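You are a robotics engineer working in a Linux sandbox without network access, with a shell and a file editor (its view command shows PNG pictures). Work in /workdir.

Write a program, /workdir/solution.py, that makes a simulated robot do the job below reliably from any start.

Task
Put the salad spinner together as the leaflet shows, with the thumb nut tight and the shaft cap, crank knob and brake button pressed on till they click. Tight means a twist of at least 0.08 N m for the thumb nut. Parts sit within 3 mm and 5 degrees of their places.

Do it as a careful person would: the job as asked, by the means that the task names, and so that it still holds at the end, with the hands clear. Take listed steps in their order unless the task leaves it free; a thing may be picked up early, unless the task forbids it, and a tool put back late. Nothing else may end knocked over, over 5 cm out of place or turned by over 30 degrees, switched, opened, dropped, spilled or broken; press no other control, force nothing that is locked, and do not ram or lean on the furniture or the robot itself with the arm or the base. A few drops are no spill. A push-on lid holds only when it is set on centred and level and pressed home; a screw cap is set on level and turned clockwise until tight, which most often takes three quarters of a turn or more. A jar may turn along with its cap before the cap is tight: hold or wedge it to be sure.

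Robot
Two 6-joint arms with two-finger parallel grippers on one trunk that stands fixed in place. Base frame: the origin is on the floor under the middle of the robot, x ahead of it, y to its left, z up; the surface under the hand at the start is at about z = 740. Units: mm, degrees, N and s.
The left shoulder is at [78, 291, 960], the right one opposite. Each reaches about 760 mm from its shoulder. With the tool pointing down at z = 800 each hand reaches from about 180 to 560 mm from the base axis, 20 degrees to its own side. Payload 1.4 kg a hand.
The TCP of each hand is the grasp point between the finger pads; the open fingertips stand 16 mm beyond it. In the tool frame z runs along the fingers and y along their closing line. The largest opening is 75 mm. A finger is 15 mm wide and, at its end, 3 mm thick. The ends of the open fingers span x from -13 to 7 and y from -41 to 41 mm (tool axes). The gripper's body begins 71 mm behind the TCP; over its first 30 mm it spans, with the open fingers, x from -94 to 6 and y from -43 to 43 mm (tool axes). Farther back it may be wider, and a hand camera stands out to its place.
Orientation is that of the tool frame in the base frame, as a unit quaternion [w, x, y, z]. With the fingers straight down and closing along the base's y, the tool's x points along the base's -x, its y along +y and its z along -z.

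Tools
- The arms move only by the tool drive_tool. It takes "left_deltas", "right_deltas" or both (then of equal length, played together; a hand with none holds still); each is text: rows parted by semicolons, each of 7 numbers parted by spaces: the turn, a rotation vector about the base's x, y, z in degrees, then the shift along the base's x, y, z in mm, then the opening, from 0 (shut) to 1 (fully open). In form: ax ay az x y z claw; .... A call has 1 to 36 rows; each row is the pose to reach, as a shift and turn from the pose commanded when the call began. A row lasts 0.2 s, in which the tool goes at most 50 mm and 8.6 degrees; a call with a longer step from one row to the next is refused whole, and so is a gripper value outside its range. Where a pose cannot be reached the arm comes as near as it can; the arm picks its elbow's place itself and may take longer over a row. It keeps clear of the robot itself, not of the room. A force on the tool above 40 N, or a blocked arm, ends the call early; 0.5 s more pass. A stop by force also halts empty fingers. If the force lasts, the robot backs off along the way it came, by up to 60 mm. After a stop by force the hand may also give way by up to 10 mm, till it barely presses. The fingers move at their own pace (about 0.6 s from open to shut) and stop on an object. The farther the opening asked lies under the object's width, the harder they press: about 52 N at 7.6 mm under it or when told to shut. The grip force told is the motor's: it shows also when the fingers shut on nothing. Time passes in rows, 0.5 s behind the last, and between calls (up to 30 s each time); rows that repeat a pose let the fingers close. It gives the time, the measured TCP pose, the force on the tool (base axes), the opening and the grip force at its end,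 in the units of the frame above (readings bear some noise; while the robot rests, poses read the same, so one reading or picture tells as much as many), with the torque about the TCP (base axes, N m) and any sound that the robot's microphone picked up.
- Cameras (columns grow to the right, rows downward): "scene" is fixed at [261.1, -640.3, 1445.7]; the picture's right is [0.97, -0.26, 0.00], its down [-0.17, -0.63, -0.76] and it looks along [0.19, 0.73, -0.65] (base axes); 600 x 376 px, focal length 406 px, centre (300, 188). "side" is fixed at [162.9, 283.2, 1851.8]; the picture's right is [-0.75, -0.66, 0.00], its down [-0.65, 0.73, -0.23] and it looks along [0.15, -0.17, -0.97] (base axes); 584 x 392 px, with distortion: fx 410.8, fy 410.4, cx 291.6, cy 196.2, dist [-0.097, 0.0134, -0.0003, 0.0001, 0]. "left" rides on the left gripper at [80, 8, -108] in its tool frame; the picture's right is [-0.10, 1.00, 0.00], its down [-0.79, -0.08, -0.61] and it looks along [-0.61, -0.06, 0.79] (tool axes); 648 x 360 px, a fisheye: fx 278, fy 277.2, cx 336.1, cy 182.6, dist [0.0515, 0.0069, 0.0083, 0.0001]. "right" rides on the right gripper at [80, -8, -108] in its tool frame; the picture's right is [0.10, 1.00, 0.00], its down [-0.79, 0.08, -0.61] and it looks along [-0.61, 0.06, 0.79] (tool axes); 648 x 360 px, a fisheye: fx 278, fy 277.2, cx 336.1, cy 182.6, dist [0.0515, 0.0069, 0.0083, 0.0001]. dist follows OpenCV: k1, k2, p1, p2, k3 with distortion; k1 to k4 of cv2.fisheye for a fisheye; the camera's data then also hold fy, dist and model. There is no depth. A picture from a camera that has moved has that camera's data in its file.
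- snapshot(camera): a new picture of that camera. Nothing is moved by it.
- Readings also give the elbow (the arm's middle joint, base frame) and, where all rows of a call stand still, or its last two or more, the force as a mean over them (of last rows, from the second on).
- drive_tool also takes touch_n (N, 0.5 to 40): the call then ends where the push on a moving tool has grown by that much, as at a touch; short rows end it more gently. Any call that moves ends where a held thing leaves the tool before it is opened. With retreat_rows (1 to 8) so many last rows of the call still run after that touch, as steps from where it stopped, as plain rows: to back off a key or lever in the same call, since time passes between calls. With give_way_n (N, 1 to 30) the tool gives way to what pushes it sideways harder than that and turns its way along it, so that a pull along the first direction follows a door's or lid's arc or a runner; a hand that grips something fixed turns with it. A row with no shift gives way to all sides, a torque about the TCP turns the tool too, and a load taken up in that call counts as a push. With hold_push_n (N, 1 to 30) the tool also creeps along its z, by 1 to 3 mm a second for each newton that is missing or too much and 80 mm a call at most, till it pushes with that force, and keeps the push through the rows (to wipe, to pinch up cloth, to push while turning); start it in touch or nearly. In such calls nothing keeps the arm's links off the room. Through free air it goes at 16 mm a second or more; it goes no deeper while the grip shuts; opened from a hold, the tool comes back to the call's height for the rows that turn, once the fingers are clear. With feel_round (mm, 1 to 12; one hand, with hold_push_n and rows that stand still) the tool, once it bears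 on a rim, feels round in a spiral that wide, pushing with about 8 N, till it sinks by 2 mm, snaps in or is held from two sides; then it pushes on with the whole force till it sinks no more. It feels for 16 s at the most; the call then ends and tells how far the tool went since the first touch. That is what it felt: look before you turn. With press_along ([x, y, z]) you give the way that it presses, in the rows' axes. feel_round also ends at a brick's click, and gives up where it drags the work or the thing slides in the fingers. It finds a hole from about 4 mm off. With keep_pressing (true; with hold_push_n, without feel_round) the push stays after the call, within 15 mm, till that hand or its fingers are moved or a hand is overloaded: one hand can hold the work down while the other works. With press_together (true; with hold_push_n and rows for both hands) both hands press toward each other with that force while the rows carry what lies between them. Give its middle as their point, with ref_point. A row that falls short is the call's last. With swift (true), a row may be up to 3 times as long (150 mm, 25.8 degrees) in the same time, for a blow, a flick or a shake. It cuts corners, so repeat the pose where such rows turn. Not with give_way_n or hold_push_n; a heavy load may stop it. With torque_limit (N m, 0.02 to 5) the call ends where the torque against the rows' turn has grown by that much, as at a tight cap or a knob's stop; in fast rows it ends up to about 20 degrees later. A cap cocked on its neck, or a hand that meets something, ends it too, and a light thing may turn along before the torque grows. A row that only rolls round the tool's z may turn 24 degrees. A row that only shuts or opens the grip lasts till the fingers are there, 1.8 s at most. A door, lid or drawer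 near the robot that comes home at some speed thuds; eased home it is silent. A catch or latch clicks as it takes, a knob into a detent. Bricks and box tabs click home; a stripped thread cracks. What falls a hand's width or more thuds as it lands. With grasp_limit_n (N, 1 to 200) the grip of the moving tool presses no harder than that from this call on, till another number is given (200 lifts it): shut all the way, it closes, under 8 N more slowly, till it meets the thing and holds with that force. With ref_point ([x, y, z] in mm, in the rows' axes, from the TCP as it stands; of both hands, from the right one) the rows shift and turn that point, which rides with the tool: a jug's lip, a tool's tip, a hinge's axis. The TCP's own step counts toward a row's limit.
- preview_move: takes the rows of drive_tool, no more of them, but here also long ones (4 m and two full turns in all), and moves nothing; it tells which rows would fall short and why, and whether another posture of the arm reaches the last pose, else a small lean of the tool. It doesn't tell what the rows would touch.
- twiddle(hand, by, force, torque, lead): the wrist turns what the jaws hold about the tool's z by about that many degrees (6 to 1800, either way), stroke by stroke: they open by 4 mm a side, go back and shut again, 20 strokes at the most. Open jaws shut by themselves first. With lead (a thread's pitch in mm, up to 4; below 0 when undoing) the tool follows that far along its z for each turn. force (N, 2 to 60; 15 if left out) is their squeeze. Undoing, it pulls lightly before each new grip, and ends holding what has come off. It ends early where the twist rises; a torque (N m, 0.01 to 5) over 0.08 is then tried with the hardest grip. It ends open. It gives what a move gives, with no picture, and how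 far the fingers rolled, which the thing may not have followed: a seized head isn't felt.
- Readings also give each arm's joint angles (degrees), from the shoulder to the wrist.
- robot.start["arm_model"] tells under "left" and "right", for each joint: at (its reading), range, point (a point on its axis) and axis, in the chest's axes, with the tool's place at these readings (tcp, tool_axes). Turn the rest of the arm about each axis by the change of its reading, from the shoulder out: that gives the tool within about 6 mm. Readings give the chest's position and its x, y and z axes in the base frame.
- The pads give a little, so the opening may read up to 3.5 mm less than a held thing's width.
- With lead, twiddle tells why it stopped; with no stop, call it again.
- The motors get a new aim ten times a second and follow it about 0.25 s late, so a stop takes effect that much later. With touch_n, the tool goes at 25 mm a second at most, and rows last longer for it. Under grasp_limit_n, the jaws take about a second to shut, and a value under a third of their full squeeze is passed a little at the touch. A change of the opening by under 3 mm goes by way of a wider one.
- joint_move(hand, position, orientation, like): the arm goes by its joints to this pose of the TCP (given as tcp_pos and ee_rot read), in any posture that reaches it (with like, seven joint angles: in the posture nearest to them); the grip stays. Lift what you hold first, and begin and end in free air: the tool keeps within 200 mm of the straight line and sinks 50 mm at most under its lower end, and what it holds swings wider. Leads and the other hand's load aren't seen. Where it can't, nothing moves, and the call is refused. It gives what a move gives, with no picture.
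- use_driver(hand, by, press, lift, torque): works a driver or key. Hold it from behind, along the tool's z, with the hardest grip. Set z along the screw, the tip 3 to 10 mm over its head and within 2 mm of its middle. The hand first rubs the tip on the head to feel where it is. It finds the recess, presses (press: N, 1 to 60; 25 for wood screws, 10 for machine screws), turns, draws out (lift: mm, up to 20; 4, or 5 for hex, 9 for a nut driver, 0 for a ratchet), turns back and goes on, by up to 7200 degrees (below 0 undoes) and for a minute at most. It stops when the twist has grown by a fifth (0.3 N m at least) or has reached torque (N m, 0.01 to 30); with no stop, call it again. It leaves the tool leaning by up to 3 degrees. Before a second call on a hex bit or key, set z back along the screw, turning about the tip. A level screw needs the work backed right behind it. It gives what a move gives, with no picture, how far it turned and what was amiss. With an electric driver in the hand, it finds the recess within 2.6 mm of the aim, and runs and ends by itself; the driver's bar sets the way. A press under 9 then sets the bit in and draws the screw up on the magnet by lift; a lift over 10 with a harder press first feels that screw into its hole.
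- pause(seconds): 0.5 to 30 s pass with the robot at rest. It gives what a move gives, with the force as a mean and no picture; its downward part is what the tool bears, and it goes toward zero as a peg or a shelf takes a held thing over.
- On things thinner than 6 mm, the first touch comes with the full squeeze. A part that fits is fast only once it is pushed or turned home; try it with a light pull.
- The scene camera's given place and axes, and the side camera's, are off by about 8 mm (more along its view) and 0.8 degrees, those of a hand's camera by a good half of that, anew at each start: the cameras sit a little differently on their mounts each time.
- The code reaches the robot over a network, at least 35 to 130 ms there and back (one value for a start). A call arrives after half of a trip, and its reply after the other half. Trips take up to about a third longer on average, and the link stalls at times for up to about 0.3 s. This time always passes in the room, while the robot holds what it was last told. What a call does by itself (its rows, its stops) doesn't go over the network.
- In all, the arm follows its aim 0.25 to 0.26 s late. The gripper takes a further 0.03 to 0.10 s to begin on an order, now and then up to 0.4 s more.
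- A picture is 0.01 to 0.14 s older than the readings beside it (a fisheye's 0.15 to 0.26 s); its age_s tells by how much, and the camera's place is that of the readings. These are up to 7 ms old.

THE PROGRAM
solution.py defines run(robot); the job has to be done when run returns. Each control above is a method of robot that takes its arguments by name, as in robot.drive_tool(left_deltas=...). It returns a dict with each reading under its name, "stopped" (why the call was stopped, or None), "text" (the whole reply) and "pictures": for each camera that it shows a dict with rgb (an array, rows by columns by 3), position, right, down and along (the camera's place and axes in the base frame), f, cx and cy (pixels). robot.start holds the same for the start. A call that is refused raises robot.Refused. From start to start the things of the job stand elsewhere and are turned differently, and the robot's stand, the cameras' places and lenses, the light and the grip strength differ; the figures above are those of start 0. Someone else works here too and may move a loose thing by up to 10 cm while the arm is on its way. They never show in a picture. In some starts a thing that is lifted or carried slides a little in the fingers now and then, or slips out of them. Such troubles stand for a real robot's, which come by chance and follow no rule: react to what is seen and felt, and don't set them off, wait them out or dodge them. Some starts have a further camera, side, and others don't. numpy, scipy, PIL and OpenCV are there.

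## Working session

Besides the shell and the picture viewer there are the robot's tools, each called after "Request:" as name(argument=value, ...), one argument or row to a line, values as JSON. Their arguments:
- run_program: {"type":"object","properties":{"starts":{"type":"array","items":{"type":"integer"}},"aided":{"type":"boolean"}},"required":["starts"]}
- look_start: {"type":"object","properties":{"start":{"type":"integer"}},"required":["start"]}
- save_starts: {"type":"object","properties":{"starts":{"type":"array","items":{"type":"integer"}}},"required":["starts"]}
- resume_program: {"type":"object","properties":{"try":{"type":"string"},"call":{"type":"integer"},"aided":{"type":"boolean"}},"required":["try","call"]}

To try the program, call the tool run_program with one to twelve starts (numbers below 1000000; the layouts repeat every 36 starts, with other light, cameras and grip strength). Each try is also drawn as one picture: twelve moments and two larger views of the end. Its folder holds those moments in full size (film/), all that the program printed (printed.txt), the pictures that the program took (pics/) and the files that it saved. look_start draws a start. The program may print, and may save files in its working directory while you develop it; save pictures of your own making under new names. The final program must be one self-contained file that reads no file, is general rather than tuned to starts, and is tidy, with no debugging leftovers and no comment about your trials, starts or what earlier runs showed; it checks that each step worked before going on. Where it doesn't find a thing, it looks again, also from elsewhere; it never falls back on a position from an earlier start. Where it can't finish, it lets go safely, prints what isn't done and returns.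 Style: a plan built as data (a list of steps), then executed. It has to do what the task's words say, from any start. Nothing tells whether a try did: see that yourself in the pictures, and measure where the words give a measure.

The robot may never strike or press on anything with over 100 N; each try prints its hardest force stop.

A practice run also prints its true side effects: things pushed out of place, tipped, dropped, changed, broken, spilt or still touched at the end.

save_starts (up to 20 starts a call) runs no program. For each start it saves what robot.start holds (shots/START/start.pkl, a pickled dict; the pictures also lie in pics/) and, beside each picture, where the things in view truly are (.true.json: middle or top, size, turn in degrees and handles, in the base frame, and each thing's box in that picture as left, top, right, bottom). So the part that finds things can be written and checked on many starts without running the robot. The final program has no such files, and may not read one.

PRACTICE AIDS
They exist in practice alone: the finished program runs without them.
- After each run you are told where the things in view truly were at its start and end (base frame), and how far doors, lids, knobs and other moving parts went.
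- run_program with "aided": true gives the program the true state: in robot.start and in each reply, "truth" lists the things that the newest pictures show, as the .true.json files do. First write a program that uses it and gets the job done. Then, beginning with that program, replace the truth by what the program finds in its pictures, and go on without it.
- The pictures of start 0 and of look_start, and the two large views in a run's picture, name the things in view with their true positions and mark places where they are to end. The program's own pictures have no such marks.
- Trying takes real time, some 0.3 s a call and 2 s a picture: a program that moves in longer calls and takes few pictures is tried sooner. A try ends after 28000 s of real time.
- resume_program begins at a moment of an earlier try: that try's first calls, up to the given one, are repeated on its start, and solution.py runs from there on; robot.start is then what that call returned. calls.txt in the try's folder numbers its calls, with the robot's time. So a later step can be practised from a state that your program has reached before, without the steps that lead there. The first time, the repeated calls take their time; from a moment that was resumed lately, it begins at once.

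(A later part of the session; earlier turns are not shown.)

```bash
cd /workdir && cat src/p6_plan.py
```

```text
# ---------------------------------------------------------------- planning

TIP = np.array([1.5, 0, 11.5])
PITCHES = np.array([-28, -20, -10, 0, 8, 16, 24, 31, 37, 42, 47.])
FINGER_SKIN = {way: np.r_[shape.corners, shape.solids[0].edges[::2, 0], shape.solids[1].edges[:, 0]]
               for way, shape in FINGERS.items()}
PALM_SKIN = np.concatenate([solid.skin() for solid in PALM.solids])
HAND_BALLS = np.array([[0, 30, -15, 25], [0, -30, -15, 25], [-25, 40, -55, 40], [-25, -40, -55, 40],
                       [-44, 0, -100, 55], [40, 0, -115, 15], [86, 0, -116, 28]], float)
TRUNK = np.array([145., 0, 960])  # its front and its top
LINK_RADIUS = 45.
EYE = np.array([80., 0, -108])
GRIP_ROOM, RELEASE_ROOM, TURN_ROOM = 20., 13., 11.
STROKE_STEP, THREAD_CAUGHT, THREAD_PITCH = 7.5, 6.5, 1.
ONE_WAY = ('lid', 'wheel')


@dataclass(frozen=True)
class Site:
    """Where a part is gripped: a point, the width there, the squeeze, and the ways to close on it."""
    point: tuple
    width: float
    force: float
    ways: tuple = tuple(range(0, 360, 15))


SITES = {
    'basket': [Site((0, 0, 42), 20, 40)], 'disc': [Site((0, 0, 18), 12, 40)],
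    'lid': [Site((*HANDLE, 20), 16, 50, (90, 270)), Site((*STUD, 20), 8, 50, (90, 270))],
    'wheel': [Site((0, 0, 18), 18, 35)], 'gear': [Site((0, 0, 7.5), 28.5, 20)], 'cap': [Site((0, 0, 8), 20, 40)],
    'nut': [Site((0, 0, 8.5), 24, 25)], 'knob': [Site((0, 0, 20), 18, 40)], 'button': [Site((0, 0, 7.5), 26, 40)]}


@dataclass
class Move:
    """One way to take a part somewhere: grasp is the tool's pose on the part."""
    cost: float
    arm: Arm
    site: Site
    grasp: np.ndarray
    goal: np.ndarray


def grasp_at(point, ways, pitches):
    return pose(point, tool_axes(ways, pitches)) @ pose(-TIP)


def balls(arm, joints):
    """Balls along the links and round the hand: centres and radii."""
    points, _, tool = arm.chain.links(joints + arm.world.belief[arm.side, 'zero'])
    base = arm.world.belief[arm.side, 'base']
    centres = [points[..., i:i + 1, :] * (1 - part) + points[..., i + 1:i + 2, :] * part
               for i, parts in ((1, (.5, .75, 1)), (2, (.25, .5, .75, 1)), (3, (1,))) for part in parts]
    return (np.concatenate(centres + [carry(tool, HAND_BALLS[:, :3])], -2) + base,
            np.r_[[LINK_RADIUS] * len(centres), HAND_BALLS[:, 3]])


def trunk_gaps(arm, joints):
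    """The gaps between the trunk and the forearm, the wrist and the hand, as the robot reckons them."""
    points, _, tool = arm.chain.links(joints)
    links = np.stack([.25 * points[..., 2, :] + .75 * points[..., 3, :], points[..., 3, :], points[..., 4, :]], -2)
    gaps = (np.concatenate([links, carry(tool, PALM.corners)], -2) - TRUNK)[..., ::2].max(-1)
    return gaps - np.r_[[LINK_RADIUS] * 3, np.zeros(len(PALM.corners))]


def strain(arm, joints):
    """How awkward postures are; infinite where they cannot be taken."""
    margin, (_, _, elbow, wrist, swing, roll) = arm.chain.margin(joints), np.moveaxis(joints, -1, 0)
    gap = trunk_gaps(arm, joints).min(-1)
    cost = (8 * ramp(-margin, -12, -2) ** 2 + ((swing - 90) / 45) ** 2 + (roll / 80) ** 2
            + 3 * ramp(-elbow, -50, -25) + 6 * ramp(elbow, 135, 155) + 8 * ramp(-gap, -28, 0))
    folded = (elbow > 158) | ((wrist < 5) & (elbow > 125)) | (gap < 0)
    return np.where((margin > 2) & ~folded, cost, np.inf)


class Room:
    """What one arm has to keep clear of; ahead are postures that the other arm is going to take."""

    def __init__(self, arm, other=None, without=(), ahead=()):
        self.arm, world, self.other = arm, arm.world, None
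        self.frames = {name: world.frame(name) for name, body in world.bodies.items()
                       if body.carrier not in SIDES and name not in without}
        if other:
            centres, radii = balls(other, np.array([other.joints, *ahead]))
            self.other = centres.reshape(-1, 3), np.tile(radii, len(centres))
            if other.held:
                self.frames[other.held] = other.tool @ world.bodies[other.held].rest

    def gaps(self, points):
        flat = points.reshape(-1, 3)
        gaps = flat[:, 2] - 900 if not self.frames else np.full(len(flat), 90.)
        for name, frame in self.frames.items():
            near = np.flatnonzero(norm(flat - frame[:3, 3]) < SHAPES[name].extent + (1e3 if name == 'board' else 110))
            local = (flat[near] - frame[:3, 3]) @ frame[:3, :3]
            gaps[near] = np.minimum.reduce([gaps[near]] + [piece.gap(local) for piece in BULK[name]])
        return gaps.reshape(points.shape[:-1])

    def other_gaps(self, points):
        if self.other is None:
            return np.full(points.shape[:-1], 1e3)
        return (norm(points[..., None, :] - self.other[0]) - self.other[1]).min(-1)

    def clearances(self, tools, joints, opening, load=np.zeros((0, 3))):
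        """For each pose, the gaps round the hand, its load and the links; fingertips count 4 mm thinner."""
        hand = np.concatenate([skin + Y * way * opening / 2 for way, skin in FINGER_SKIN.items()] + [PALM_SKIN])
        centres, radii = balls(self.arm, joints)
        links = radii == LINK_RADIUS
        return np.concatenate([self.gaps(carry(tools, hand)) + 4 * (hand[:, 2] > 8), self.gaps(carry(tools, load)),
                               self.gaps(centres[..., links, :]) - LINK_RADIUS,
                               self.other_gaps(centres) - radii - 20, trunk_gaps(self.arm, joints) + 25], -1)

    def crowding(self, tools, opening, lifts=(0,), least=4.5):
        """A cost for standing close to things, at poses and above them; infinite where the hand would touch."""
        cost = np.zeros(len(tools))
        for lift in lifts:
            live = np.flatnonzero(np.isfinite(cost))
            if len(live):
                raised = shifted(tools[live], Z * lift)
                joints = self.arm.joints_for(raised, rough=True)
                gaps = self.clearances(raised, joints, opening)
                cost[live] += np.where((gaps.min(1) > least) & (self.arm.chain.margin(joints) > 1),
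                                       (np.maximum(least + 9 - gaps, 0) ** 2).sum(1) / 400, np.inf)
        return cost

    def climb(self, tool, level):
        """Joint angles from a pose up to a level, drawn in where the arm would not reach straight up."""
        inward = -unit((tool[:3, 3] - self.arm.chain.base) * [1, 1, 0])
        changes = grid(range(0, 100, 8), range(0, 25, 6))
        changes = changes[np.argsort(changes @ [1, 2.5])]
        path = [self.arm.joints_for(tool)]
        for lift in np.linspace(0, level - tool[2, 3], max(0, math.ceil((level - tool[2, 3]) / 28)) + 1)[1:]:
            options = pose(tool[:3, 3] + Z * lift + np.outer(changes[:, 0], inward),
                           about(np.cross(Z, inward), changes[:, 1]) @ tool[:3, :3])
            joints = self.arm.joints_for(options)
            reached = self.arm.chain.margin(joints) > 1
            if reached.any():
                path.append(joints[reached.argmax()])
        return path

    def route(self, goal, opening, load=np.zeros((0, 3))):
        """A joint path to a pose: up, across and down, as low as leaves room."""
        start, routes = self.arm.tool, []
        for level in range(int(min(start[2, 3], goal[2, 3])), 1060, 30):
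            path = self.climb(start, level) + self.climb(goal, level)[::-1]
            joints = np.concatenate([np.linspace(a, b, 2 + int(abs(b - a).max() / 1.5)) for a, b in zip(path, path[1:])])
            tools = self.arm.tool_at(joints)
            gaps = self.clearances(tools, joints, opening, load).min(1)
            gone = np.r_[0, np.cumsum(norm(np.diff(carry(tools, HAND_BALLS[:, :3]), axis=0)).max(1))]
            wanted = np.minimum.reduce([np.full(len(gaps), 25.)] + [
                gap - 2 + .3 * np.maximum(way - 25, 0) for gap, way in ((gaps[0], gone), (gaps[-1], gone[-1] - gone))])
            if (gaps >= wanted).all():
                return path[1:]
            routes.append(((gaps - np.minimum(wanted, 10)).min(), path[1:]))
        spare, path = max(routes, key=lambda route: route[0])
        if spare < -3:
            raise Trouble(f'no free way for the {self.arm.side} arm')
        return path

    def view(self, point, distance, elevation, earlier=()):
        """The cost and the pose of the best look at a point, from another side than the earlier eyes."""
        ways, pitches, rolls, lengths, aside = grid(
            range(-90, 91, 15), range(-10, 51, 10), (0, -80, 80) if elevation > 60 else [0],
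            distance + np.array([0, 40, 90]), (-.8, -.4, 0, .4, .8)).T
        lines = unit(Z - .4 * X + np.outer(aside, Y)) * lengths[:, None]
        tools = pose(point, tool_axes(ways + self.arm.outward(point), pitches) @ about(Z, rolls)) @ pose(-EYE - lines)
        joints, eyes = self.arm.joints_for(tools, rough=True), carry(tools, [EYE])[:, 0]
        cost = (strain(self.arm, joints) + ((90 - tilt_of(unit(eyes - point)) - elevation) / 13) ** 2
                + (lengths - distance) / 20 + 3 * aside ** 2)
        for eye in earlier:
            cost += 10 * ramp(unit(eyes - point) @ unit(eye - point), .55, 1)
        centres, radii = balls(self.arm, joints)
        cost[(self.other_gaps(centres) - radii).min(1) < 45] = np.inf
        best = np.argsort(cost)[:90]
        lines = point + unit(eyes[best] - point)[:, None] * np.arange(30, 170, 7.)[:, None]
        hidden = np.minimum(self.gaps(lines), self.other_gaps(lines) + 10).min(1)
        cost = cost[best] + self.crowding(tools[best], FULL_OPENING, least=20) + 12 * ramp(-hidden, -10, 0)
        return cost.min(), tools[best[cost.argmin()]]

    def strokes(self, frame, site):
        """The best sweep of the hand round a part, clockwise: its cost and its grasps."""
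        ways, sweeps = np.arange(135, -136, -STROKE_STEP) + self.arm.outward(frame[:3, 3]), [(np.inf, None)]
        for pitch in PITCHES[PITCHES >= 0]:
            tools = grasp_at(carry(frame, site.point), ways, pitch)
            cost = strain(self.arm, self.arm.joints_for(tools, rough=True))
            able = np.flatnonzero(np.isfinite(cost))
            cost[able] += self.crowding(tools[able], site.width + TURN_ROOM, (0, THREAD_CAUGHT), least=3.5)
            for first, last in combinations(range(len(ways)), 2):
                if 30 <= (last - first) * STROKE_STEP <= 195:
                    sweeps.append((cost[first:last + 1].mean() + pitch / 15 + 2e3 / (last - first) / STROKE_STEP,
                                   tools[first:last + 1]))
        cost, tools = min(sweeps, key=lambda sweep: sweep[0])
        return cost, None if tools is None else shifted(tools, -frame[:3, 3])

    def grasps(self, name, frame, site, flips):
        """The grasps on a part at a pose that this arm can take: costs, grasps and their pitches."""
        ways, pitches = grid(site.ways, np.arange(-180, 180, 7.5) if flips else PITCHES).T
        grasps = grasp_at(site.point, ways, pitches)
        tools = frame @ grasps
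        slant = tilt_of(-tools[:, :3, 2])
        cost = strain(self.arm, self.arm.joints_for(tools, rough=True)) + (tools[:, 2, 1] / .15) ** 2
        able = np.flatnonzero(np.isfinite(cost) & (slant < 52) & (abs(tools[:, 2, 1]) < .45))
        self.frames[name] = frame
        cost = cost[able] + self.crowding(tools[able], site.width + GRIP_ROOM, (0, 14, 34))
        del self.frames[name]
        order = np.argsort(cost)[:np.isfinite(cost).sum()]
        if name not in ONE_WAY:
            order = order[np.unique(pitches[able][order], return_index=True)[1]]
        return cost[order], grasps[able][order], pitches[able][order]

    def best(self, site, cost, grasps, goals, lifts):
        """The cheapest of the pairs of a grasp and a goal that leaves room for the hand."""
        tools = goals @ grasps
        cost = cost + strain(self.arm, self.arm.joints_for(tools, rough=True))
        order = np.argsort(cost)[:np.isfinite(cost).sum()]
        for some in np.array_split(order[:600], max(1, len(order[:600]) // 60)):
            total = cost[some] + self.crowding(tools[some], site.width + RELEASE_ROOM, lifts)
            if np.isfinite(total).any():
                pick = some[total.argmin()]
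                return Move(total.min(), self.arm, site, grasps[pick], goals[pick])
        return None


def cheapest(moves):
    return min((move for move in moves if move), key=lambda move: move.cost, default=None)


class Planner:
    """Chooses the arm, the grasp and, where one move will not do, a place to set the part down."""

    def __init__(self, arms, name, tried):
        self.name, self.tried, self.world = name, tried, arms[0].world
        self.rooms = [Room(arm, without=[name]) for arm in arms]

    def holds(self, frame, flips=False):
        for room, site in product(self.rooms, SITES[self.name]):
            cost, grasps, pitches = room.grasps(self.name, frame, site, flips)
            for move in self.tried:
                if move.arm is room.arm and move.site == site:
                    cost = cost + 2 + 16 * ramp((grasps[:, :3, :3] * move.grasp[:3, :3]).sum((1, 2)), 2.55, 2.95)
            if len(cost):
                yield room, site, cost + (site.width < 10) * 8, grasps, pitches

    def direct(self, frame, goals, costs, lift):
        moves = []
        for room, site, cost, grasps, pitches in self.holds(frame):
            cost = cost + ((pitches - 8) / 22) ** 2
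            one, other = grid(range(len(cost)), range(len(goals))).astype(int).T
            moves.append(room.best(site, cost[one] + costs[other], grasps[one], goals[other], (0, lift)))
        return cheapest(moves)

    def free_spots(self, frame, count):
        """Well spread places on the board with room for the part and a hand."""
        room, radius = self.rooms[0], SHAPES[self.name].radius
        low, high = np.array([BOARD_FRONT, -BOARD_SIDE]) + radius + 22, np.array([BOARD_BACK, BOARD_SIDE]) - radius - 22
        spots = carry(room.frames['board'], grid(*(np.arange(a, b, 15) for a, b in zip(low, high)), [0]))
        space = np.min([norm((spots - other[:3, 3])[:, :2]) - SHAPES[name].radius
                        for name, other in room.frames.items() if name != 'board'], axis=0) - radius
        stretch = norm(spots[:, :2] - [[[60, 300]], [[60, -300]]])
        cost = np.where(space > 15, 6 * ramp(-space, -70, -15) + norm(spots - frame[:3, 3]) / 250
                        + (abs(stretch - 420) / 80).min(0) + ramp(stretch.max(0), 500, 650), np.inf)
        chosen = []
        while len(chosen) < count and np.isfinite(cost.min()):
            chosen.append((cost.min(), spots[cost.argmin()]))
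            cost[norm(spots - chosen[-1][1]) < 65] = np.inf
        return chosen

    def set_down(self, holds, spot):
        """The best move to a spot: the part comes to stand there, or else to lie on its side."""
        moves, shape = [], SHAPES[self.name]
        steady = {'knob': 14, 'wheel': 12}.get(self.name, 33 if self.name in TUMBLING else 5)
        for room, site, cost, grasps, pitches in holds:
            one, pitch, way = grid(range(len(cost)), PITCHES, range(-105, 106, 15)).T
            one = one.astype(int)
            tilt = abs(wrapped(pitch - pitches[one]))
            price = cost[one] + ((pitch - 8) / 25) ** 2 + np.where(
                tilt <= steady, 6 * (tilt / steady) ** 2, 40 + ((tilt - 90) / 7) ** 2)
            keep = (tilt <= steady) | ((abs(tilt - 90) < 19) & (self.name in TUMBLING))
            axes = tool_axes(way[keep] + room.arm.outward(spot), pitch[keep]) @ np.swapaxes(
                grasps[one[keep], :3, :3], 1, 2)
            places = spot - axes[:, :, 2] * [1, 1, 0] * shape.height / 2
            places[:, 2] -= (axes[:, 2] @ SKIN[self.name].T).min(1) - 1.5
            moves.append(room.best(site, price[keep], grasps[one[keep]], pose(places, axes), (0, 30)))
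        return cheapest(moves)

    def by_way_of(self, frame, goals, costs, lift):
        """The best first move, where the part has to be set down and taken anew."""
        holds, moves = list(self.holds(frame, self.name in TUMBLING)), []
        for cost, spot in self.free_spots(frame, 7):
            move = self.set_down(holds, spot)
            if move:
                axes = move.goal[:3, :3]
                onward = None
                if tilt_of(axes[:, 2]) < 45:
                    onward = self.direct(pose(spot, between(axes[:, 2], Z) @ axes), goals, costs, lift)
                move.cost += cost + (onward.cost if onward else 40)
                moves.append(move)
        return cheapest(moves)
```

```bash
cd /workdir && sed -n 1,330p src/p7_task.py
```

```text
# ---------------------------------------------------------------- the job

@dataclass(frozen=True)
class Step:
    """A part goes to a seat on its host. It first touches entry mm above that and waits at hover mm."""
    part: str
    host: str
    seat: tuple
    entry: float
    hover: float
    finish: str

    @property
    def distance(self):
        """From how far to look at it."""
        return 260 if self.part in LARGE else 200


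PLAN = [
    Step('basket', 'bowl', (0, 0, 8.4), 12, 45, 'set'),
    Step('disc', 'bowl', (0, 0, 77), 7, 28, 'set'),
    Step('lid', 'bowl', (0, 0, 87), 8, 42, 'set'),
    Step('gear', 'disc', (0, 0, 21.5), 20.5, 28, 'key'),
    Step('cap', 'disc', (0, 0, 34), 8, 16, 'click'),
    Step('wheel', 'lid', (*STUD, 12), 31, 39, 'mesh'),
    Step('nut', 'lid', (*STUD, 33), 10, 18, 'screw'),
    Step('knob', 'wheel', (*CRANK_PIN, 11), 13, 21, 'click'),
    Step('button', 'lid', (*PEG, 11.2), 8, 16, 'click'),
]
ATTEMPTS = 12
CLICK_FORCES = (14, 22, 30)
TURNING = Site((0, 0, 10), 24, 26)
TWISTS = [(6, .2), (10, .25)]  # push and torque limit: to run the nut down, and to tighten it
PARK = (200, 500, 1000, 50, 0)
SURVEYS = [[(250, 380, 980, 10, 0), (350, 420, 980, -40, 10), (470, 260, 960, -10, 25), (380, 120, 985, 30, 8),
            (340, 50, 980, -40, 18)],
           [(330, 480, 990, 30, 10), (400, 330, 1000, 0, 15), (260, 200, 980, -25, 0), (430, 60, 980, -20, 30)]]


def stand(side, x, y, z, yaw, pitch):
    way = 1 if side == 'left' else -1
    return pose((x, y * way, z), tool_axes(yaw * way, pitch))


class Moved(Trouble):
    """The seat has left its place."""

    def __init__(self):
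        super().__init__('the seat is not where it was')


class Builder:
    """Carries out the plan."""

    def __init__(self, robot):
        self.world, readings = World(), dict(robot.start)
        self.arms = [Arm(robot, self.world, side, readings) for side in SIDES]
        self.first_pictures, self.surveys, self.taken_from = robot.start['pictures'], cycle(SURVEYS), None
        self.unsure, self.close_ups, self.tried, self.parked, self.clicked = set(SMALL), {}, [], set(), set()

    # -------- moving and looking

    def other(self, arm):
        return self.arms[arm is self.arms[0]]

    def free_arms(self):
        return [arm for arm in self.arms if not arm.held]

    def frame(self, name):
        body = self.world.bodies[name]
        return self.arms[SIDES.index(body.carrier)].tool @ body.rest if body.carrier in SIDES else self.world.frame(name)

    def travel(self, arm, goal, opening=FULL_OPENING, alone=True):
        if alone:
            self.park(self.other(arm))
        self.parked.discard(arm)
        load = carry(self.world.bodies[arm.held].rest, SKIN[arm.held]) if arm.held else np.zeros((0, 3))
        opening = 0 if arm.held else opening
        path = Room(arm, self.other(arm)).route(goal, max(arm.width, opening), load)
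        arm.opening, arm.trim = opening, np.zeros(6)
        arm.follow(path)

    def park(self, arm):
        if arm not in self.parked:
            self.travel(arm, stand(arm.side, *PARK), alone=False)
            self.parked.add(arm)

    def picture(self, arm, data=None):
        data = data or arm.call('snapshot', camera=arm.side)['pictures'][arm.side]
        stances = self.world.note({a.side: Stance(a.side, a.chain, a.read, a.width) for a in self.arms})
        return Picture(data, arm.side, stances, arm.mount, self.world.gains[arm.side])

    def survey(self):
        pictures = []
        for arm, place in product(self.free_arms(), next(self.surveys)):
            self.travel(arm, stand(arm.side, *place))
            pictures.append(self.picture(arm))
        return pictures

    def get_bearings(self):
        world, pictures = self.world, [self.picture(arm, self.first_pictures[arm.side]) for arm in self.arms]
        for _ in range(3):
            pictures += self.survey()
            before = world.belief.copy()
            try:
                fit = world.calibrate(pictures)
                break
            except Trouble:
                world.belief, world.bodies, pictures = before, {}, pictures[-10:]
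        else:
            raise Trouble('the large parts were not found')
        self.unsure |= {name for name, least in zip(LARGE, (.72, .72, .55, .55)) if fit.share(name) < least}
        for name in SMALL:
            score, foot = world.search(name, pictures)[0]
            if score > .3:
                fit = world.choose(name, pictures, world.rests(name, foot)[:1], reach=6)[0]
                world.put(name, world.frame(name) @ nudge(fit.belief[name]), [3, 3, .3, .3, .3, 0])

    def glance(self, point, distance, earlier=(), elevation=55):
        """A picture of a point from the arm that gets the best view of it."""
        eyes = [self.world.sight(picture).eye for picture in earlier]
        views = [(*Room(arm).view(point, distance, elevation, eyes), arm) for arm in self.free_arms()]
        cost, goal, arm = min(views, key=lambda view: view[0] + 3 * (view[2] in self.parked))
        if not np.isfinite(cost):
            raise Trouble('there is no room for a look')
        self.travel(arm, goal)
        return self.picture(arm)

    def watch(self, arm, point, distance, ahead):
        """Brings the other arm where it sees a point from the side; returns the arms that see it."""
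        watcher = self.other(arm)
        cost, goal = Room(watcher, arm, ahead=ahead).view(point, distance, 30, [carry(arm.tool, EYE)])
        if np.isfinite(cost):
            try:
                self.travel(watcher, goal, alone=False)
                return [arm, watcher]
            except Trouble:
                self.park(watcher)
        return [arm]

    def update(self, pictures, without=(), doubted=None):
        """Fits what is known to new pictures. Things that have left their places are sought nearby."""
        world = self.world
        names = [name for name in world.bodies if name not in without and not {name, world.root(name)} & self.unsure]
        fingers = [(arm.side, way) for arm in self.arms for way in FINGERS if not arm.held]
        guesses = [(doubted, np.r_[shift, 0, 0, 0]) for shift in ring(3, 4)] if doubted else []
        if 'lid' in names and world.root('lid') == 'bowl' and world.belief.spread('lid')[5] > 1.8:
            guesses += [('lid', np.r_[np.zeros(5), yaw]) for yaw in (-14, -7, 7, 14)]
        guesses += [guess for name in TOOTHED if name in names and world.belief.spread(name)[5] > 4
                    for guess in phases(name)]
        fit = world.fit(pictures, names + fingers, guesses=guesses)
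        gone = [name for name in names if name in COLOUR and fit.refutes(world.group(name), name in LARGE)]
        if gone:
            fit = world.fit(pictures, [name for name in names if world.root(name) not in gone] + fingers)
        world.accept(fit)
        for name in gone:
            self.unsure.add(name)
            self.seek(self.top() if name == 'bowl' else name, pictures)
        return fit

    def need_bowl(self):
        if 'bowl' in self.unsure:
            raise Moved

    def top(self):
        """The uppermost large part of what has been built."""
        return next(name for name in LARGE if self.world.root(name) == 'bowl')

    def seek(self, name, pictures, anywhere=False):
        """Looks for a thing round its last place, and takes note if it has moved. Tells whether it was seen."""
        world = self.world
        known = name in world.bodies
        score, foot = world.search(name, pictures, None if anywhere or not known else world.middle(name))[0]
        if score < {'bowl': .2}.get(name, .3 if name in LARGE else .45):
            return False
        root, way = (world.root(name), norm((foot - world.middle(name))[:2])) if known else (name, np.inf)
        if way > 4 + SHAPES[name].radius / 2.5:
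            world.put(root, pose(foot, world.frame(root)[:3, :3] if root == 'bowl' else np.eye(3)), [8, 8, .3, .2, .2, 0])
            self.unsure.add(root)
        if way > 22 + SHAPES[name].radius / 4:
            self.close_ups[root] = []
        return True

    def locate(self, name):
        """Looks at a loose part, or at what has been built, from several sides until its pose is certain."""
        world, self.close_ups[name] = self.world, []
        seen = self.top() if name == 'bowl' else name
        self.unsure.add(name)
        distance, misses = 240 if name in LARGE else 175, 0
        for _ in range(8):
            if name not in world.bodies or misses > 1:
                pictures, misses = self.survey(), 0
                self.update(pictures)
                if not self.seek(seen, pictures, anywhere=True):
                    break
            picture = self.glance(world.middle(seen), 290 if misses else distance, self.close_ups[name])
            self.update([picture])
            if not self.seek(seen, [picture]):
                misses += 1
                continue
            pictures = self.close_ups[name] = self.close_ups[name][-2:] + [picture]
            if len(pictures) > 1 and self.identify(name, seen, pictures):
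                self.unsure.discard(name)
                return self.find_crank(pictures) if name == 'wheel' else None
        raise Trouble(f'the {name} was not found')

    def find_crank(self, pictures):
        """Looks down on the wheel from further sides until its pin is plain to see."""
        world = self.world
        while world.root('wheel') not in self.unsure and world.find_pin(pictures, 0) < 3.5 and len(pictures) < 5:
            pictures = pictures + [self.glance(world.middle('wheel'), 165, pictures, 75)]
            world.belief.loosen('wheel', 5 * np.eye(6)[5])
            self.update(pictures[-1:])

    def identify(self, name, seen, pictures):
        """Works out how a thing lies; tells whether the pictures leave no doubt."""
        world, before = self.world, self.world.bodies[name]
        foot = world.search(seen, pictures, world.middle(seen), 40)[0][1]
        if name == 'bowl':
            options = [(pose(place, before.rest[:3, :3]), [10, 10, .3, .2, .2, 0], 0)
                       for place in (foot, before.rest[:3, 3])]
            if seen == 'lid':
                world.bodies[name] = Body(None, options[0][0])
                world.turn_to('lid', world.find_handle(pictures, world.frame('lid')))
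                world.belief.loosen('lid', 8 * np.eye(6)[5])
        else:
            options = world.rests(name, foot)
            if name == 'lid':
                options = [(world.find_handle(pictures, rest), *others) for rest, *others in options]
        fit, lead = world.choose(name, pictures, options, reach=24 if name in LARGE else 10, along={seen} - {name})
        if fit.share(seen) < (.35 if name in LARGE else .45) or (lead < .08 and len(pictures) < 3):
            world.bodies[name] = before
            return False
        world.accept(fit)
        self.tell_ends(name, pictures)
        return True

    def tell_ends(self, name, pictures):
        """Settles what the outline leaves open: which end is the top, or where the wheel's pin is."""
        world = self.world
        if name == 'wheel':
            world.find_pin(pictures, 2.5)
        elif name == 'gear' and world.frame(name)[:3, 2] @ [-.3, 0, 1] < 0:
            world.turn_over(name)
        elif name in TUMBLING[1:] and world.upside_down(name, pictures):
            world.turn_over(name)

    # -------- taking and setting down

    def goals(self, step):
        """The poses in which a part may end, and what speaks against each."""
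        yaws = np.arange(0, 360, 15) + 7
        goals = self.world.frame(step.host) @ pose(step.seat, about(Z, yaws))
        spots = {'lid': ((STUD, 1), (PEG, .3)), 'wheel': ((CRANK_PIN, .3),)}.get(step.part, ())
        costs = np.zeros(len(goals))
        for spot, weight in spots:
            stretch = np.min([norm((carry(goals, [[*spot, 0]])[:, 0] - arm.chain.base)[:, :2]) for arm in self.arms], 0)
            costs += weight * (np.maximum(stretch - 470, 0) / 32) ** 2
        return goals, costs - costs.min()

    def choose_move(self, step):
        """The next move for a part, and whether it ends on the seat."""
        planner, frame = Planner(self.arms, step.part, self.tried), self.world.frame(step.part)
        goals, costs = self.goals(step)
        direct = planner.direct(frame, goals, costs, step.hover)
        if direct and direct.cost < 22:
            return direct, True
        detour = planner.by_way_of(frame, goals, costs, step.hover)
        if direct and (not detour or direct.cost < detour.cost + 4):
            return direct, True
        if not detour:
            raise Trouble(f'the {step.part} cannot be gripped')
        return detour, False

    def aim_anew(self, step):
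        """The best way to the seat with the part as it is held."""
        last, (goals, costs) = self.tried[-1], self.goals(step)
        grasps = np.array([inverse(self.world.bodies[step.part].rest)] * len(goals))
        move = Room(last.arm).best(last.site, costs, grasps, goals, (0, step.hover))
        if not move:
            raise Trouble(f'the {step.part} has to be taken another way')
        return move

    def take(self, name, move):
        world, arm, site = self.world, move.arm, move.site
        self.tried.append(move)
        planned = world.frame(name)
        skin, spot = carry(planned, SKIN[name]), carry(planned, site.point)
        lift = skin[norm((skin - spot)[:, :2]) < 45, 2].max() + 14 - spot[2]
        self.travel(arm, shifted(planned @ move.grasp, Z * lift), site.width + GRIP_ROOM)
        world.belief.loosen(name, [1, 1, .2, 0, 0, 0])
        picture = self.picture(arm)
        share = self.update([picture], doubted=name).share(name)
        if name not in self.unsure and name in SMALL:
            self.tell_ends(name, self.close_ups.get(name, []) + [picture])
        if {name, 'bowl'} & self.unsure:
            self.tried.pop()
        if share < .35 or name in self.unsure or norm(turn_of(world.frame(name)[:3, :3] @ planned[:3, :3].T)) > 20:
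            self.unsure.add(name)
            raise Trouble(f'the {name} does not lie as it seemed')
        self.need_bowl()
        target = world.frame(name) @ move.grasp
        arm.settle(shifted(target, Z * lift), 1.2)
        arm.glide(target, -lift)
        if norm((arm.tool - target)[:3, 3]) > 5:
            arm.rise(lift)
            raise Trouble(f'the hand does not get to the {name}')
        arm.set_fingers(0, grasp_limit_n=site.force)
        self.unsure.add(name)
        if not -4.5 < arm.width - site.width < 3:
            arm.set_fingers(site.width + GRIP_ROOM)
            arm.rise(lift)
            raise Trouble(f'the fingers missed the {name}')
        self.taken_from = world.frame(name)
        rest = inverse(arm.tool) @ self.taken_from
        world.put(name, shifted(rest, -Y * carry(rest, site.point)[1]),
                  [.8, .8, .8, 1.5, 1.5, min(SHAPES[name].period, 5)], arm.side)
        arm.held, arm.held_width = name, arm.width
        self.unsure.discard(name)
        arm.rise(lift + 12)

    def let_go(self, arm, lift, host=None):
        name, frame = arm.held, self.frame(arm.held)
        arm.held = None
        self.world.put(name, inverse(self.world.frame(host)) @ frame if host else frame,
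                       [2, 2, 2, 3, 3, SHAPES[name].twist / 2], host)
        self.unsure.add(name)
        if not arm.opening:
            arm.set_fingers(arm.held_width + RELEASE_ROOM)
        arm.rise(lift)
```

```bash
cd /workdir && sed -n 330,640p src/p7_task.py
```

```text
        arm.rise(lift)

    def set_down(self, arm, goal):
        target = goal @ inverse(self.world.bodies[arm.held].rest)
        self.travel(arm, shifted(target, 24 * Z))
        arm.glide(target, -24)
        self.let_go(arm, 40)

    # -------- mounting

    def seat(self, step):
        """The pose on the seat that is nearest to the part's own."""
        host, axes = self.world.frame(step.host), self.frame(step.part)[:3, :3]
        seat = pose(carry(host, step.seat), between(axes[:, 2], host[:3, 2]) @ axes)
        if step.finish == 'mesh' and self.world.root(step.part) in SIDES:
            gear, pitch = self.world.frame('gear'), SHAPES['wheel'].period
            line = heading(seat[:3, 3] - gear[:3, 3])
            phase = (line - heading(gear[:3, 0])) / SHAPES['gear'].period
            seat = seat @ pose(axes=about(Z, wrapped(line + 180 - (.5 - phase) * pitch - heading(seat[:3, 0]), pitch)))
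        return seat

    def above_seat(self, step):
        return (self.frame(step.part) - self.seat(step))[2, 3]

    def jostled(self):
        """Allows for what a touch may have done to the things built so far."""
        for name, spread in (('bowl', [1, 1, 0, 0, 0, 0]), ('lid', [.2, .2, .1, .1, .1, 2]),
                             ('gear', [0, 0, 0, 0, 0, 5]), ('wheel', [0, 0, 0, 0, 0, 2])):
            if name in self.world.bodies and self.world.root(name) == 'bowl':
                self.world.belief.loosen(name, spread)

    def see_in_hand(self, step, pictures):
        """Finds the held part and its host in pictures."""
        world, name = self.world, step.part
        self.update(pictures, [name])
        self.need_bowl()
        if step.host == 'wheel':
            self.tell_ends('wheel', pictures)
        world.belief.loosen(name, [.4, .4, .4, .7, .7, min(SHAPES[name].period, 2)])
        fit = world.fit(pictures, [name])
        if fit.share(name) < .47:
            body, changes = world.bodies[name], [(0, 0 * Z), *product((-12, 12, -25, 25), [0 * Z])]
            changes += product([0], (-5 * X, 5 * X, -5 * Z, 5 * Z))
            options = [(shifted(spun(body.rest, TIP, about(Y, swing)), slide),
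                        [3, 3, 3, *[5 if swing else 3] * 2, SHAPES[name].twist], .08 * bool(swing))
                       for swing, slide in changes]
            fit = world.choose(name, pictures, options, body.carrier)[0]
        if fit.share(name) < .3:
            raise Trouble(f'the {name} does not sit in the hand as it should')
        world.accept(fit)

    def approach(self, step, move):
        """Brings the held part over its seat, higher than all that is built; returns the arms that see it."""
        world, arm = self.world, move.arm
        seated = move.goal @ inverse(world.bodies[step.part].rest)
        top = max(carry(world.frame(name), SKIN[name])[:, 2].max() for name in world.group('bowl'))
        path = Room(arm).climb(shifted(seated, Z * step.hover), seated[2, 3] + top + 10 - move.goal[2, 3])
        self.travel(arm, arm.tool_at(path[-1]))
        point = np.r_[move.goal[:2, 3], max(move.goal[2, 3] + step.hover, BOARD_TOP + 100)]
        return self.watch(arm, point, step.distance, [path[0]])

    def line_up(self, step, move, eyes):
        """Brings the held part right over its seat; returns the tool's pose there."""
        arm, tolerance = move.arm, 1. if step.finish == 'set' else .55
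        for again in range(5):
            self.see_in_hand(step, [self.picture(eye) for eye in eyes])
            if norm((self.seat(step) - move.goal)[:2, 3]) > 16:
                raise Moved
            target = shifted(self.seat(step), Z * step.hover) @ inverse(self.world.bodies[step.part].rest)
            miss = norm((self.frame(step.part) - self.seat(step))[:2, 3])
            skew = norm(turn_of(target[:3, :3] @ arm.tool[:3, :3].T))
            if again and miss < tolerance and skew < 1.5:
                break
            way = shifted(target, np.outer((0, -step.hover), Z))
            if Room(arm).clearances(way, arm.joints_for(way), arm.held_width + RELEASE_ROOM).min() < 0:
                raise Trouble(f'the {step.part} has turned in the hand')
            arm.settle(target, tolerance)
            if again and miss < 2 and skew < 3:
                break
            eyes = eyes if miss > 8 or skew > 5 else eyes[:1]
        return target

    def sink(self, arm, step, hover):
        """Lowers the part until it bears, feeling for the way in where it stands on something."""
        free, arm.clicked = step.hover - step.entry - 2, False
        arm.glide(shifted(hover, -Z * free), -free)
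        self.jostled()
        arm.press(3, rows=8 + round(step.entry / 3))
        if self.above_seat(step) > step.entry - 2.5:
            arm.press(8, rows=4, feel_round=4)
            arm.press(3, rows=6)
        for sweep in {'key': (35, -70, 70, -70), 'mesh': (6, -12, 12, -12)}.get(step.finish, ()):
            if self.above_seat(step) > 3:
                arm.press(3, path=arm.swing(self.frame(step.part)[:3, 3], sweep))
        down = -5 < self.above_seat(step) < (step.entry - 2 if step.finish in ('click', 'screw') else 3)
        down = down and (step.finish != 'click' or self.click(arm, step))
        arm.relax()
        if not down:
            arm.rise(step.hover - self.above_seat(step))
        return down

    def click(self, arm, step):
        """Presses ever harder until the part has clicked, easing off each time so as not to jerk it loose."""
        for force in CLICK_FORCES:
            arm.press(force, rows=10)
            arm.press(3, rows=6)
            if arm.clicked or norm((self.frame(step.part) - self.seat(step))[:3, 3]) > 6:
                break
        return arm.clicked

    def mount(self, step, move):
        arm, eyes = move.arm, self.approach(step, move)
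        if not any(self.sink(arm, step, self.line_up(step, move, eyes)) for _ in range(3)):
            raise Trouble(f'the {step.part} does not go on')
        for _ in range(3):
            arm.set_fingers(arm.held_width + RELEASE_ROOM)
            if step.finish != 'click' or arm.clicked:
                break
            arm.set_fingers(0)
            self.click(arm, step)
        if arm.clicked:
            self.clicked.add(step.part)
        self.let_go(arm, 45, step.host)
        self.check(step, [self.picture(eye) for eye in eyes], 1)

    def check(self, step, pictures, doubt):
        """Finds a part at its seat in pictures. If it sits as it should, it counts with its host from then on."""
        world, name, twist = self.world, step.part, SHAPES[step.part].twist
        self.update(pictures, [name])
        self.need_bowl()
        seat, before = inverse(world.frame(step.host)) @ self.seat(step), world.bodies[name]
        options = [(seat @ pose(Z * lift), [*[1.6 * doubt] * 5, twist], 0) for lift in (0, THREAD_CAUGHT, step.entry)]
        fit = world.choose(name, pictures, options, step.host, reach=4 * doubt)[0]
        off = inverse(seat) @ world.bodies[name].rest @ nudge(fit.belief[name])
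        highest = THREAD_CAUGHT + 1.8 if step.finish == 'screw' else 2.2
        if (fit.share(name) > .3 and norm(off[:2, 3]) < 2.5 and off[2, 3] < highest and tilt_of(off[:3, 2]) < 4
                and (step.finish != 'click' or name in self.clicked)):
            world.accept(fit)
            world.put(name, seat @ pose(off[:3, 3] * Z * (step.finish == 'screw'), about(Z, heading(off[:3, 0]))),
                      [.5, .5, .5 if step.finish == 'screw' else .12, .2, .2, twist / 5], step.host)
            self.unsure.discard(name)
        elif doubt == 1:
            world.bodies[name] = before
        else:
            world.put(name, world.frame(step.host) @ seat @ off, [1, 1, 1, 2, 2, twist / 2])
            if fit.share(name) > .45:
                self.unsure.discard(name)

    def look_at_seat(self, step):
        """Has a closer look where a part was last known to be at its seat."""
        place = self.seat(step)[:3, 3]
        if self.carrier(step.part) == step.host or norm((self.world.frame(step.part)[:3, 3] - place)[:2]) < 25:
            first = self.glance(place, step.distance)
            self.close_ups[step.part] = [first, self.glance(place, step.distance, [first])]
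            self.check(step, self.close_ups[step.part], 3)

    def stroke(self, arm, sweep, push, torque):
        """Takes the nut, turns it along a sweep and lets go. Returns the turn, and whether the nut held against it."""
        world = self.world
        nut, lid = world.frame('nut')[:3, 3], world.frame('lid')
        arm.circle(shifted(sweep, nut), 0)
        arm.set_fingers(0, grasp_limit_n=TURNING.force)
        if abs(arm.width - TURNING.width) > 4:
            arm.set_fingers(TURNING.width + TURN_ROOM)
            self.unsure.add('nut')
            raise Trouble('the fingers missed the nut')
        start = arm.tool
        stopped = arm.press(push, path=arm.swing(nut, -STROKE_STEP * (len(sweep) - 1)), torque_limit=torque)['stopped']
        change = arm.tool @ inverse(start)
        turned = (45 - heading(change[:3, 0])) % 360 - 45
        arm.set_fingers(TURNING.width + TURN_ROOM)
        world.bodies['lid'].rest = world.bodies['lid'].rest @ pose(axes=about(Z, wrapped(
            heading(carry(change, nut) - lid[:3, 3]) - heading(nut - lid[:3, 3]))))
        self.jostled()
        world.belief.loosen('wheel', 5 * np.eye(6)[5])
        return turned, bool(stopped)

    def tighten(self, step):
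        """Screws the nut down stroke by stroke, until it has reached its seat and twice held against the twist."""
        world, name = self.world, step.part
        seat, nut = self.seat(step), world.frame(name)[:3, 3]
        _, sweep, arm = min(((*Room(arm, without=[name]).strokes(seat, TURNING), arm) for arm in self.arms),
                            key=lambda option: option[0])
        if sweep is None:
            raise Trouble('there is no room to turn the nut')
        door = arm.chain.margin(arm.joints_for(shifted(sweep, nut + 30 * Z))).argmax()
        self.travel(arm, shifted(sweep[door], nut + 24 * Z), TURNING.width + TURN_ROOM)
        self.update([self.picture(arm)])
        self.need_bowl()
        nut = world.frame(name)[:3, 3]
        arm.settle(shifted(sweep[door], nut + 24 * Z), 1)
        arm.glide(shifted(sweep[door], nut), -24)
        holds, total = 0, 0
        try:
            while holds < 2:
                lid, nut = world.frame('lid'), world.frame(name)[:3, 3]
                turned, stopped = self.stroke(arm, sweep, *TWISTS[holds])
                total += max(turned, 30)
                drop = min(turned / 360 * THREAD_PITCH, max(self.above_seat(step), 0))
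                world.bodies[name].rest = shifted(world.bodies[name].rest, -Z * drop)
                world.belief.loosen(name, [0, 0, .15, 0, 0, 0])
                fit = self.update([self.picture(arm)])
                dragged = wrapped(heading(lid[:3, 0]) - heading(world.frame('lid')[:3, 0]))
                self.note(turned, stopped, dragged, fit)
                self.need_bowl()
                if total > 10 * 360 or (fit.refutes([name], False) and not stopped):
                    self.unsure.add(name)
                    raise Trouble('the nut does not go down')
                holds = holds + 1 if (stopped or dragged > 4) and self.above_seat(step) < 1.3 else 0
        finally:
            arm.circle(shifted(sweep, nut if 'bowl' in self.unsure else world.frame(name)[:3, 3]), door)
            arm.rise(45)

    def note(self, *values):
        pass

    def recover(self):
        """Frees the hands after a mishap."""
        for arm in self.arms:
            arm.aim = None
            if arm.held and arm.width < arm.held_width - 5:
                name, frame = arm.held, self.frame(arm.held)
                arm.held, arm.opening = None, arm.held_width + RELEASE_ROOM
                below = np.r_[frame[:2, 3], self.world.ground(frame[:3, 3], True)]
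                self.world.put(name, pose(below, between(frame[:3, 2], Z) @ frame[:3, :3]), [8, 8, 1, 1, 1, 0])
                self.unsure.add(name)
                arm.rise(30)
            elif arm.held:
                if 'bowl' in self.unsure:
                    with suppress(Trouble):
                        self.locate('bowl')
                planner, frame = Planner([arm], arm.held, []), self.frame(arm.held)
                grasp, site = inverse(self.world.bodies[arm.held].rest), self.tried[-1].site
                pitch = np.degrees(np.arctan2(-grasp[2, 0], -grasp[2, 2]))
                holds = [(planner.rooms[0], site, np.zeros(1), grasp[None], np.array([pitch]))]
                move = cheapest(planner.set_down(holds, spot) for _, spot in planner.free_spots(frame, 5))
                self.set_down(arm, move.goal if move else shifted(self.taken_from, Z))

    def carrier(self, name):
        return self.world.bodies[name].carrier if name in self.world.bodies else None

    def advance(self, step):
        """Takes a step as far as one grasp allows."""
        name = step.part
        if 'bowl' in self.unsure:
            self.locate('bowl')
        if step.host == 'wheel' and self.carrier(name) is None:
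            self.find_crank([])
        if name in self.unsure and name in self.world.bodies:
            self.look_at_seat(step)
        if name in self.unsure:
            self.locate(name)
        self.need_bowl()
        if self.carrier(name) in SIDES:
            self.mount(step, self.aim_anew(step))
        elif self.carrier(name) is None:
            move, last = self.choose_move(step)
            self.take(name, move)
            if last:
                self.mount(step, move)
            else:
                self.set_down(move.arm, move.goal)
                self.tried = []

    def carry_out(self, step):
        self.tried, upset = [], False
        for _ in range(ATTEMPTS):
            try:
                if upset:
                    self.recover()
                upset = False
                self.advance(step)
                if self.carrier(step.part) == step.host and step.part not in self.unsure:
                    return self.tighten(step) if step.finish == 'screw' else None
            except Trouble as trouble:
                upset = upset or not isinstance(trouble, Moved)
                print(f'{step.part}: {trouble}')
        raise Trouble(f'the {step.part} could not be brought home')

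    def clear_hands(self):
        for action in (self.recover, *(partial(self.park, arm) for arm in self.arms)):
            try:
                action()
            except Trouble as trouble:
                print(f'While clearing the hands: {trouble}')


def run(robot):
    builder, left = Builder(robot), list(PLAN)
    try:
        builder.get_bearings()
        while left:
            builder.carry_out(left[0])
            left.pop(0)
        print('The salad spinner is put together.')
    except (Trouble, ArithmeticError, LookupError, ValueError) as trouble:
        print(f'Stopped: {trouble}. Not done:', ', '.join(step.part for step in left))
    builder.clear_hands()
```

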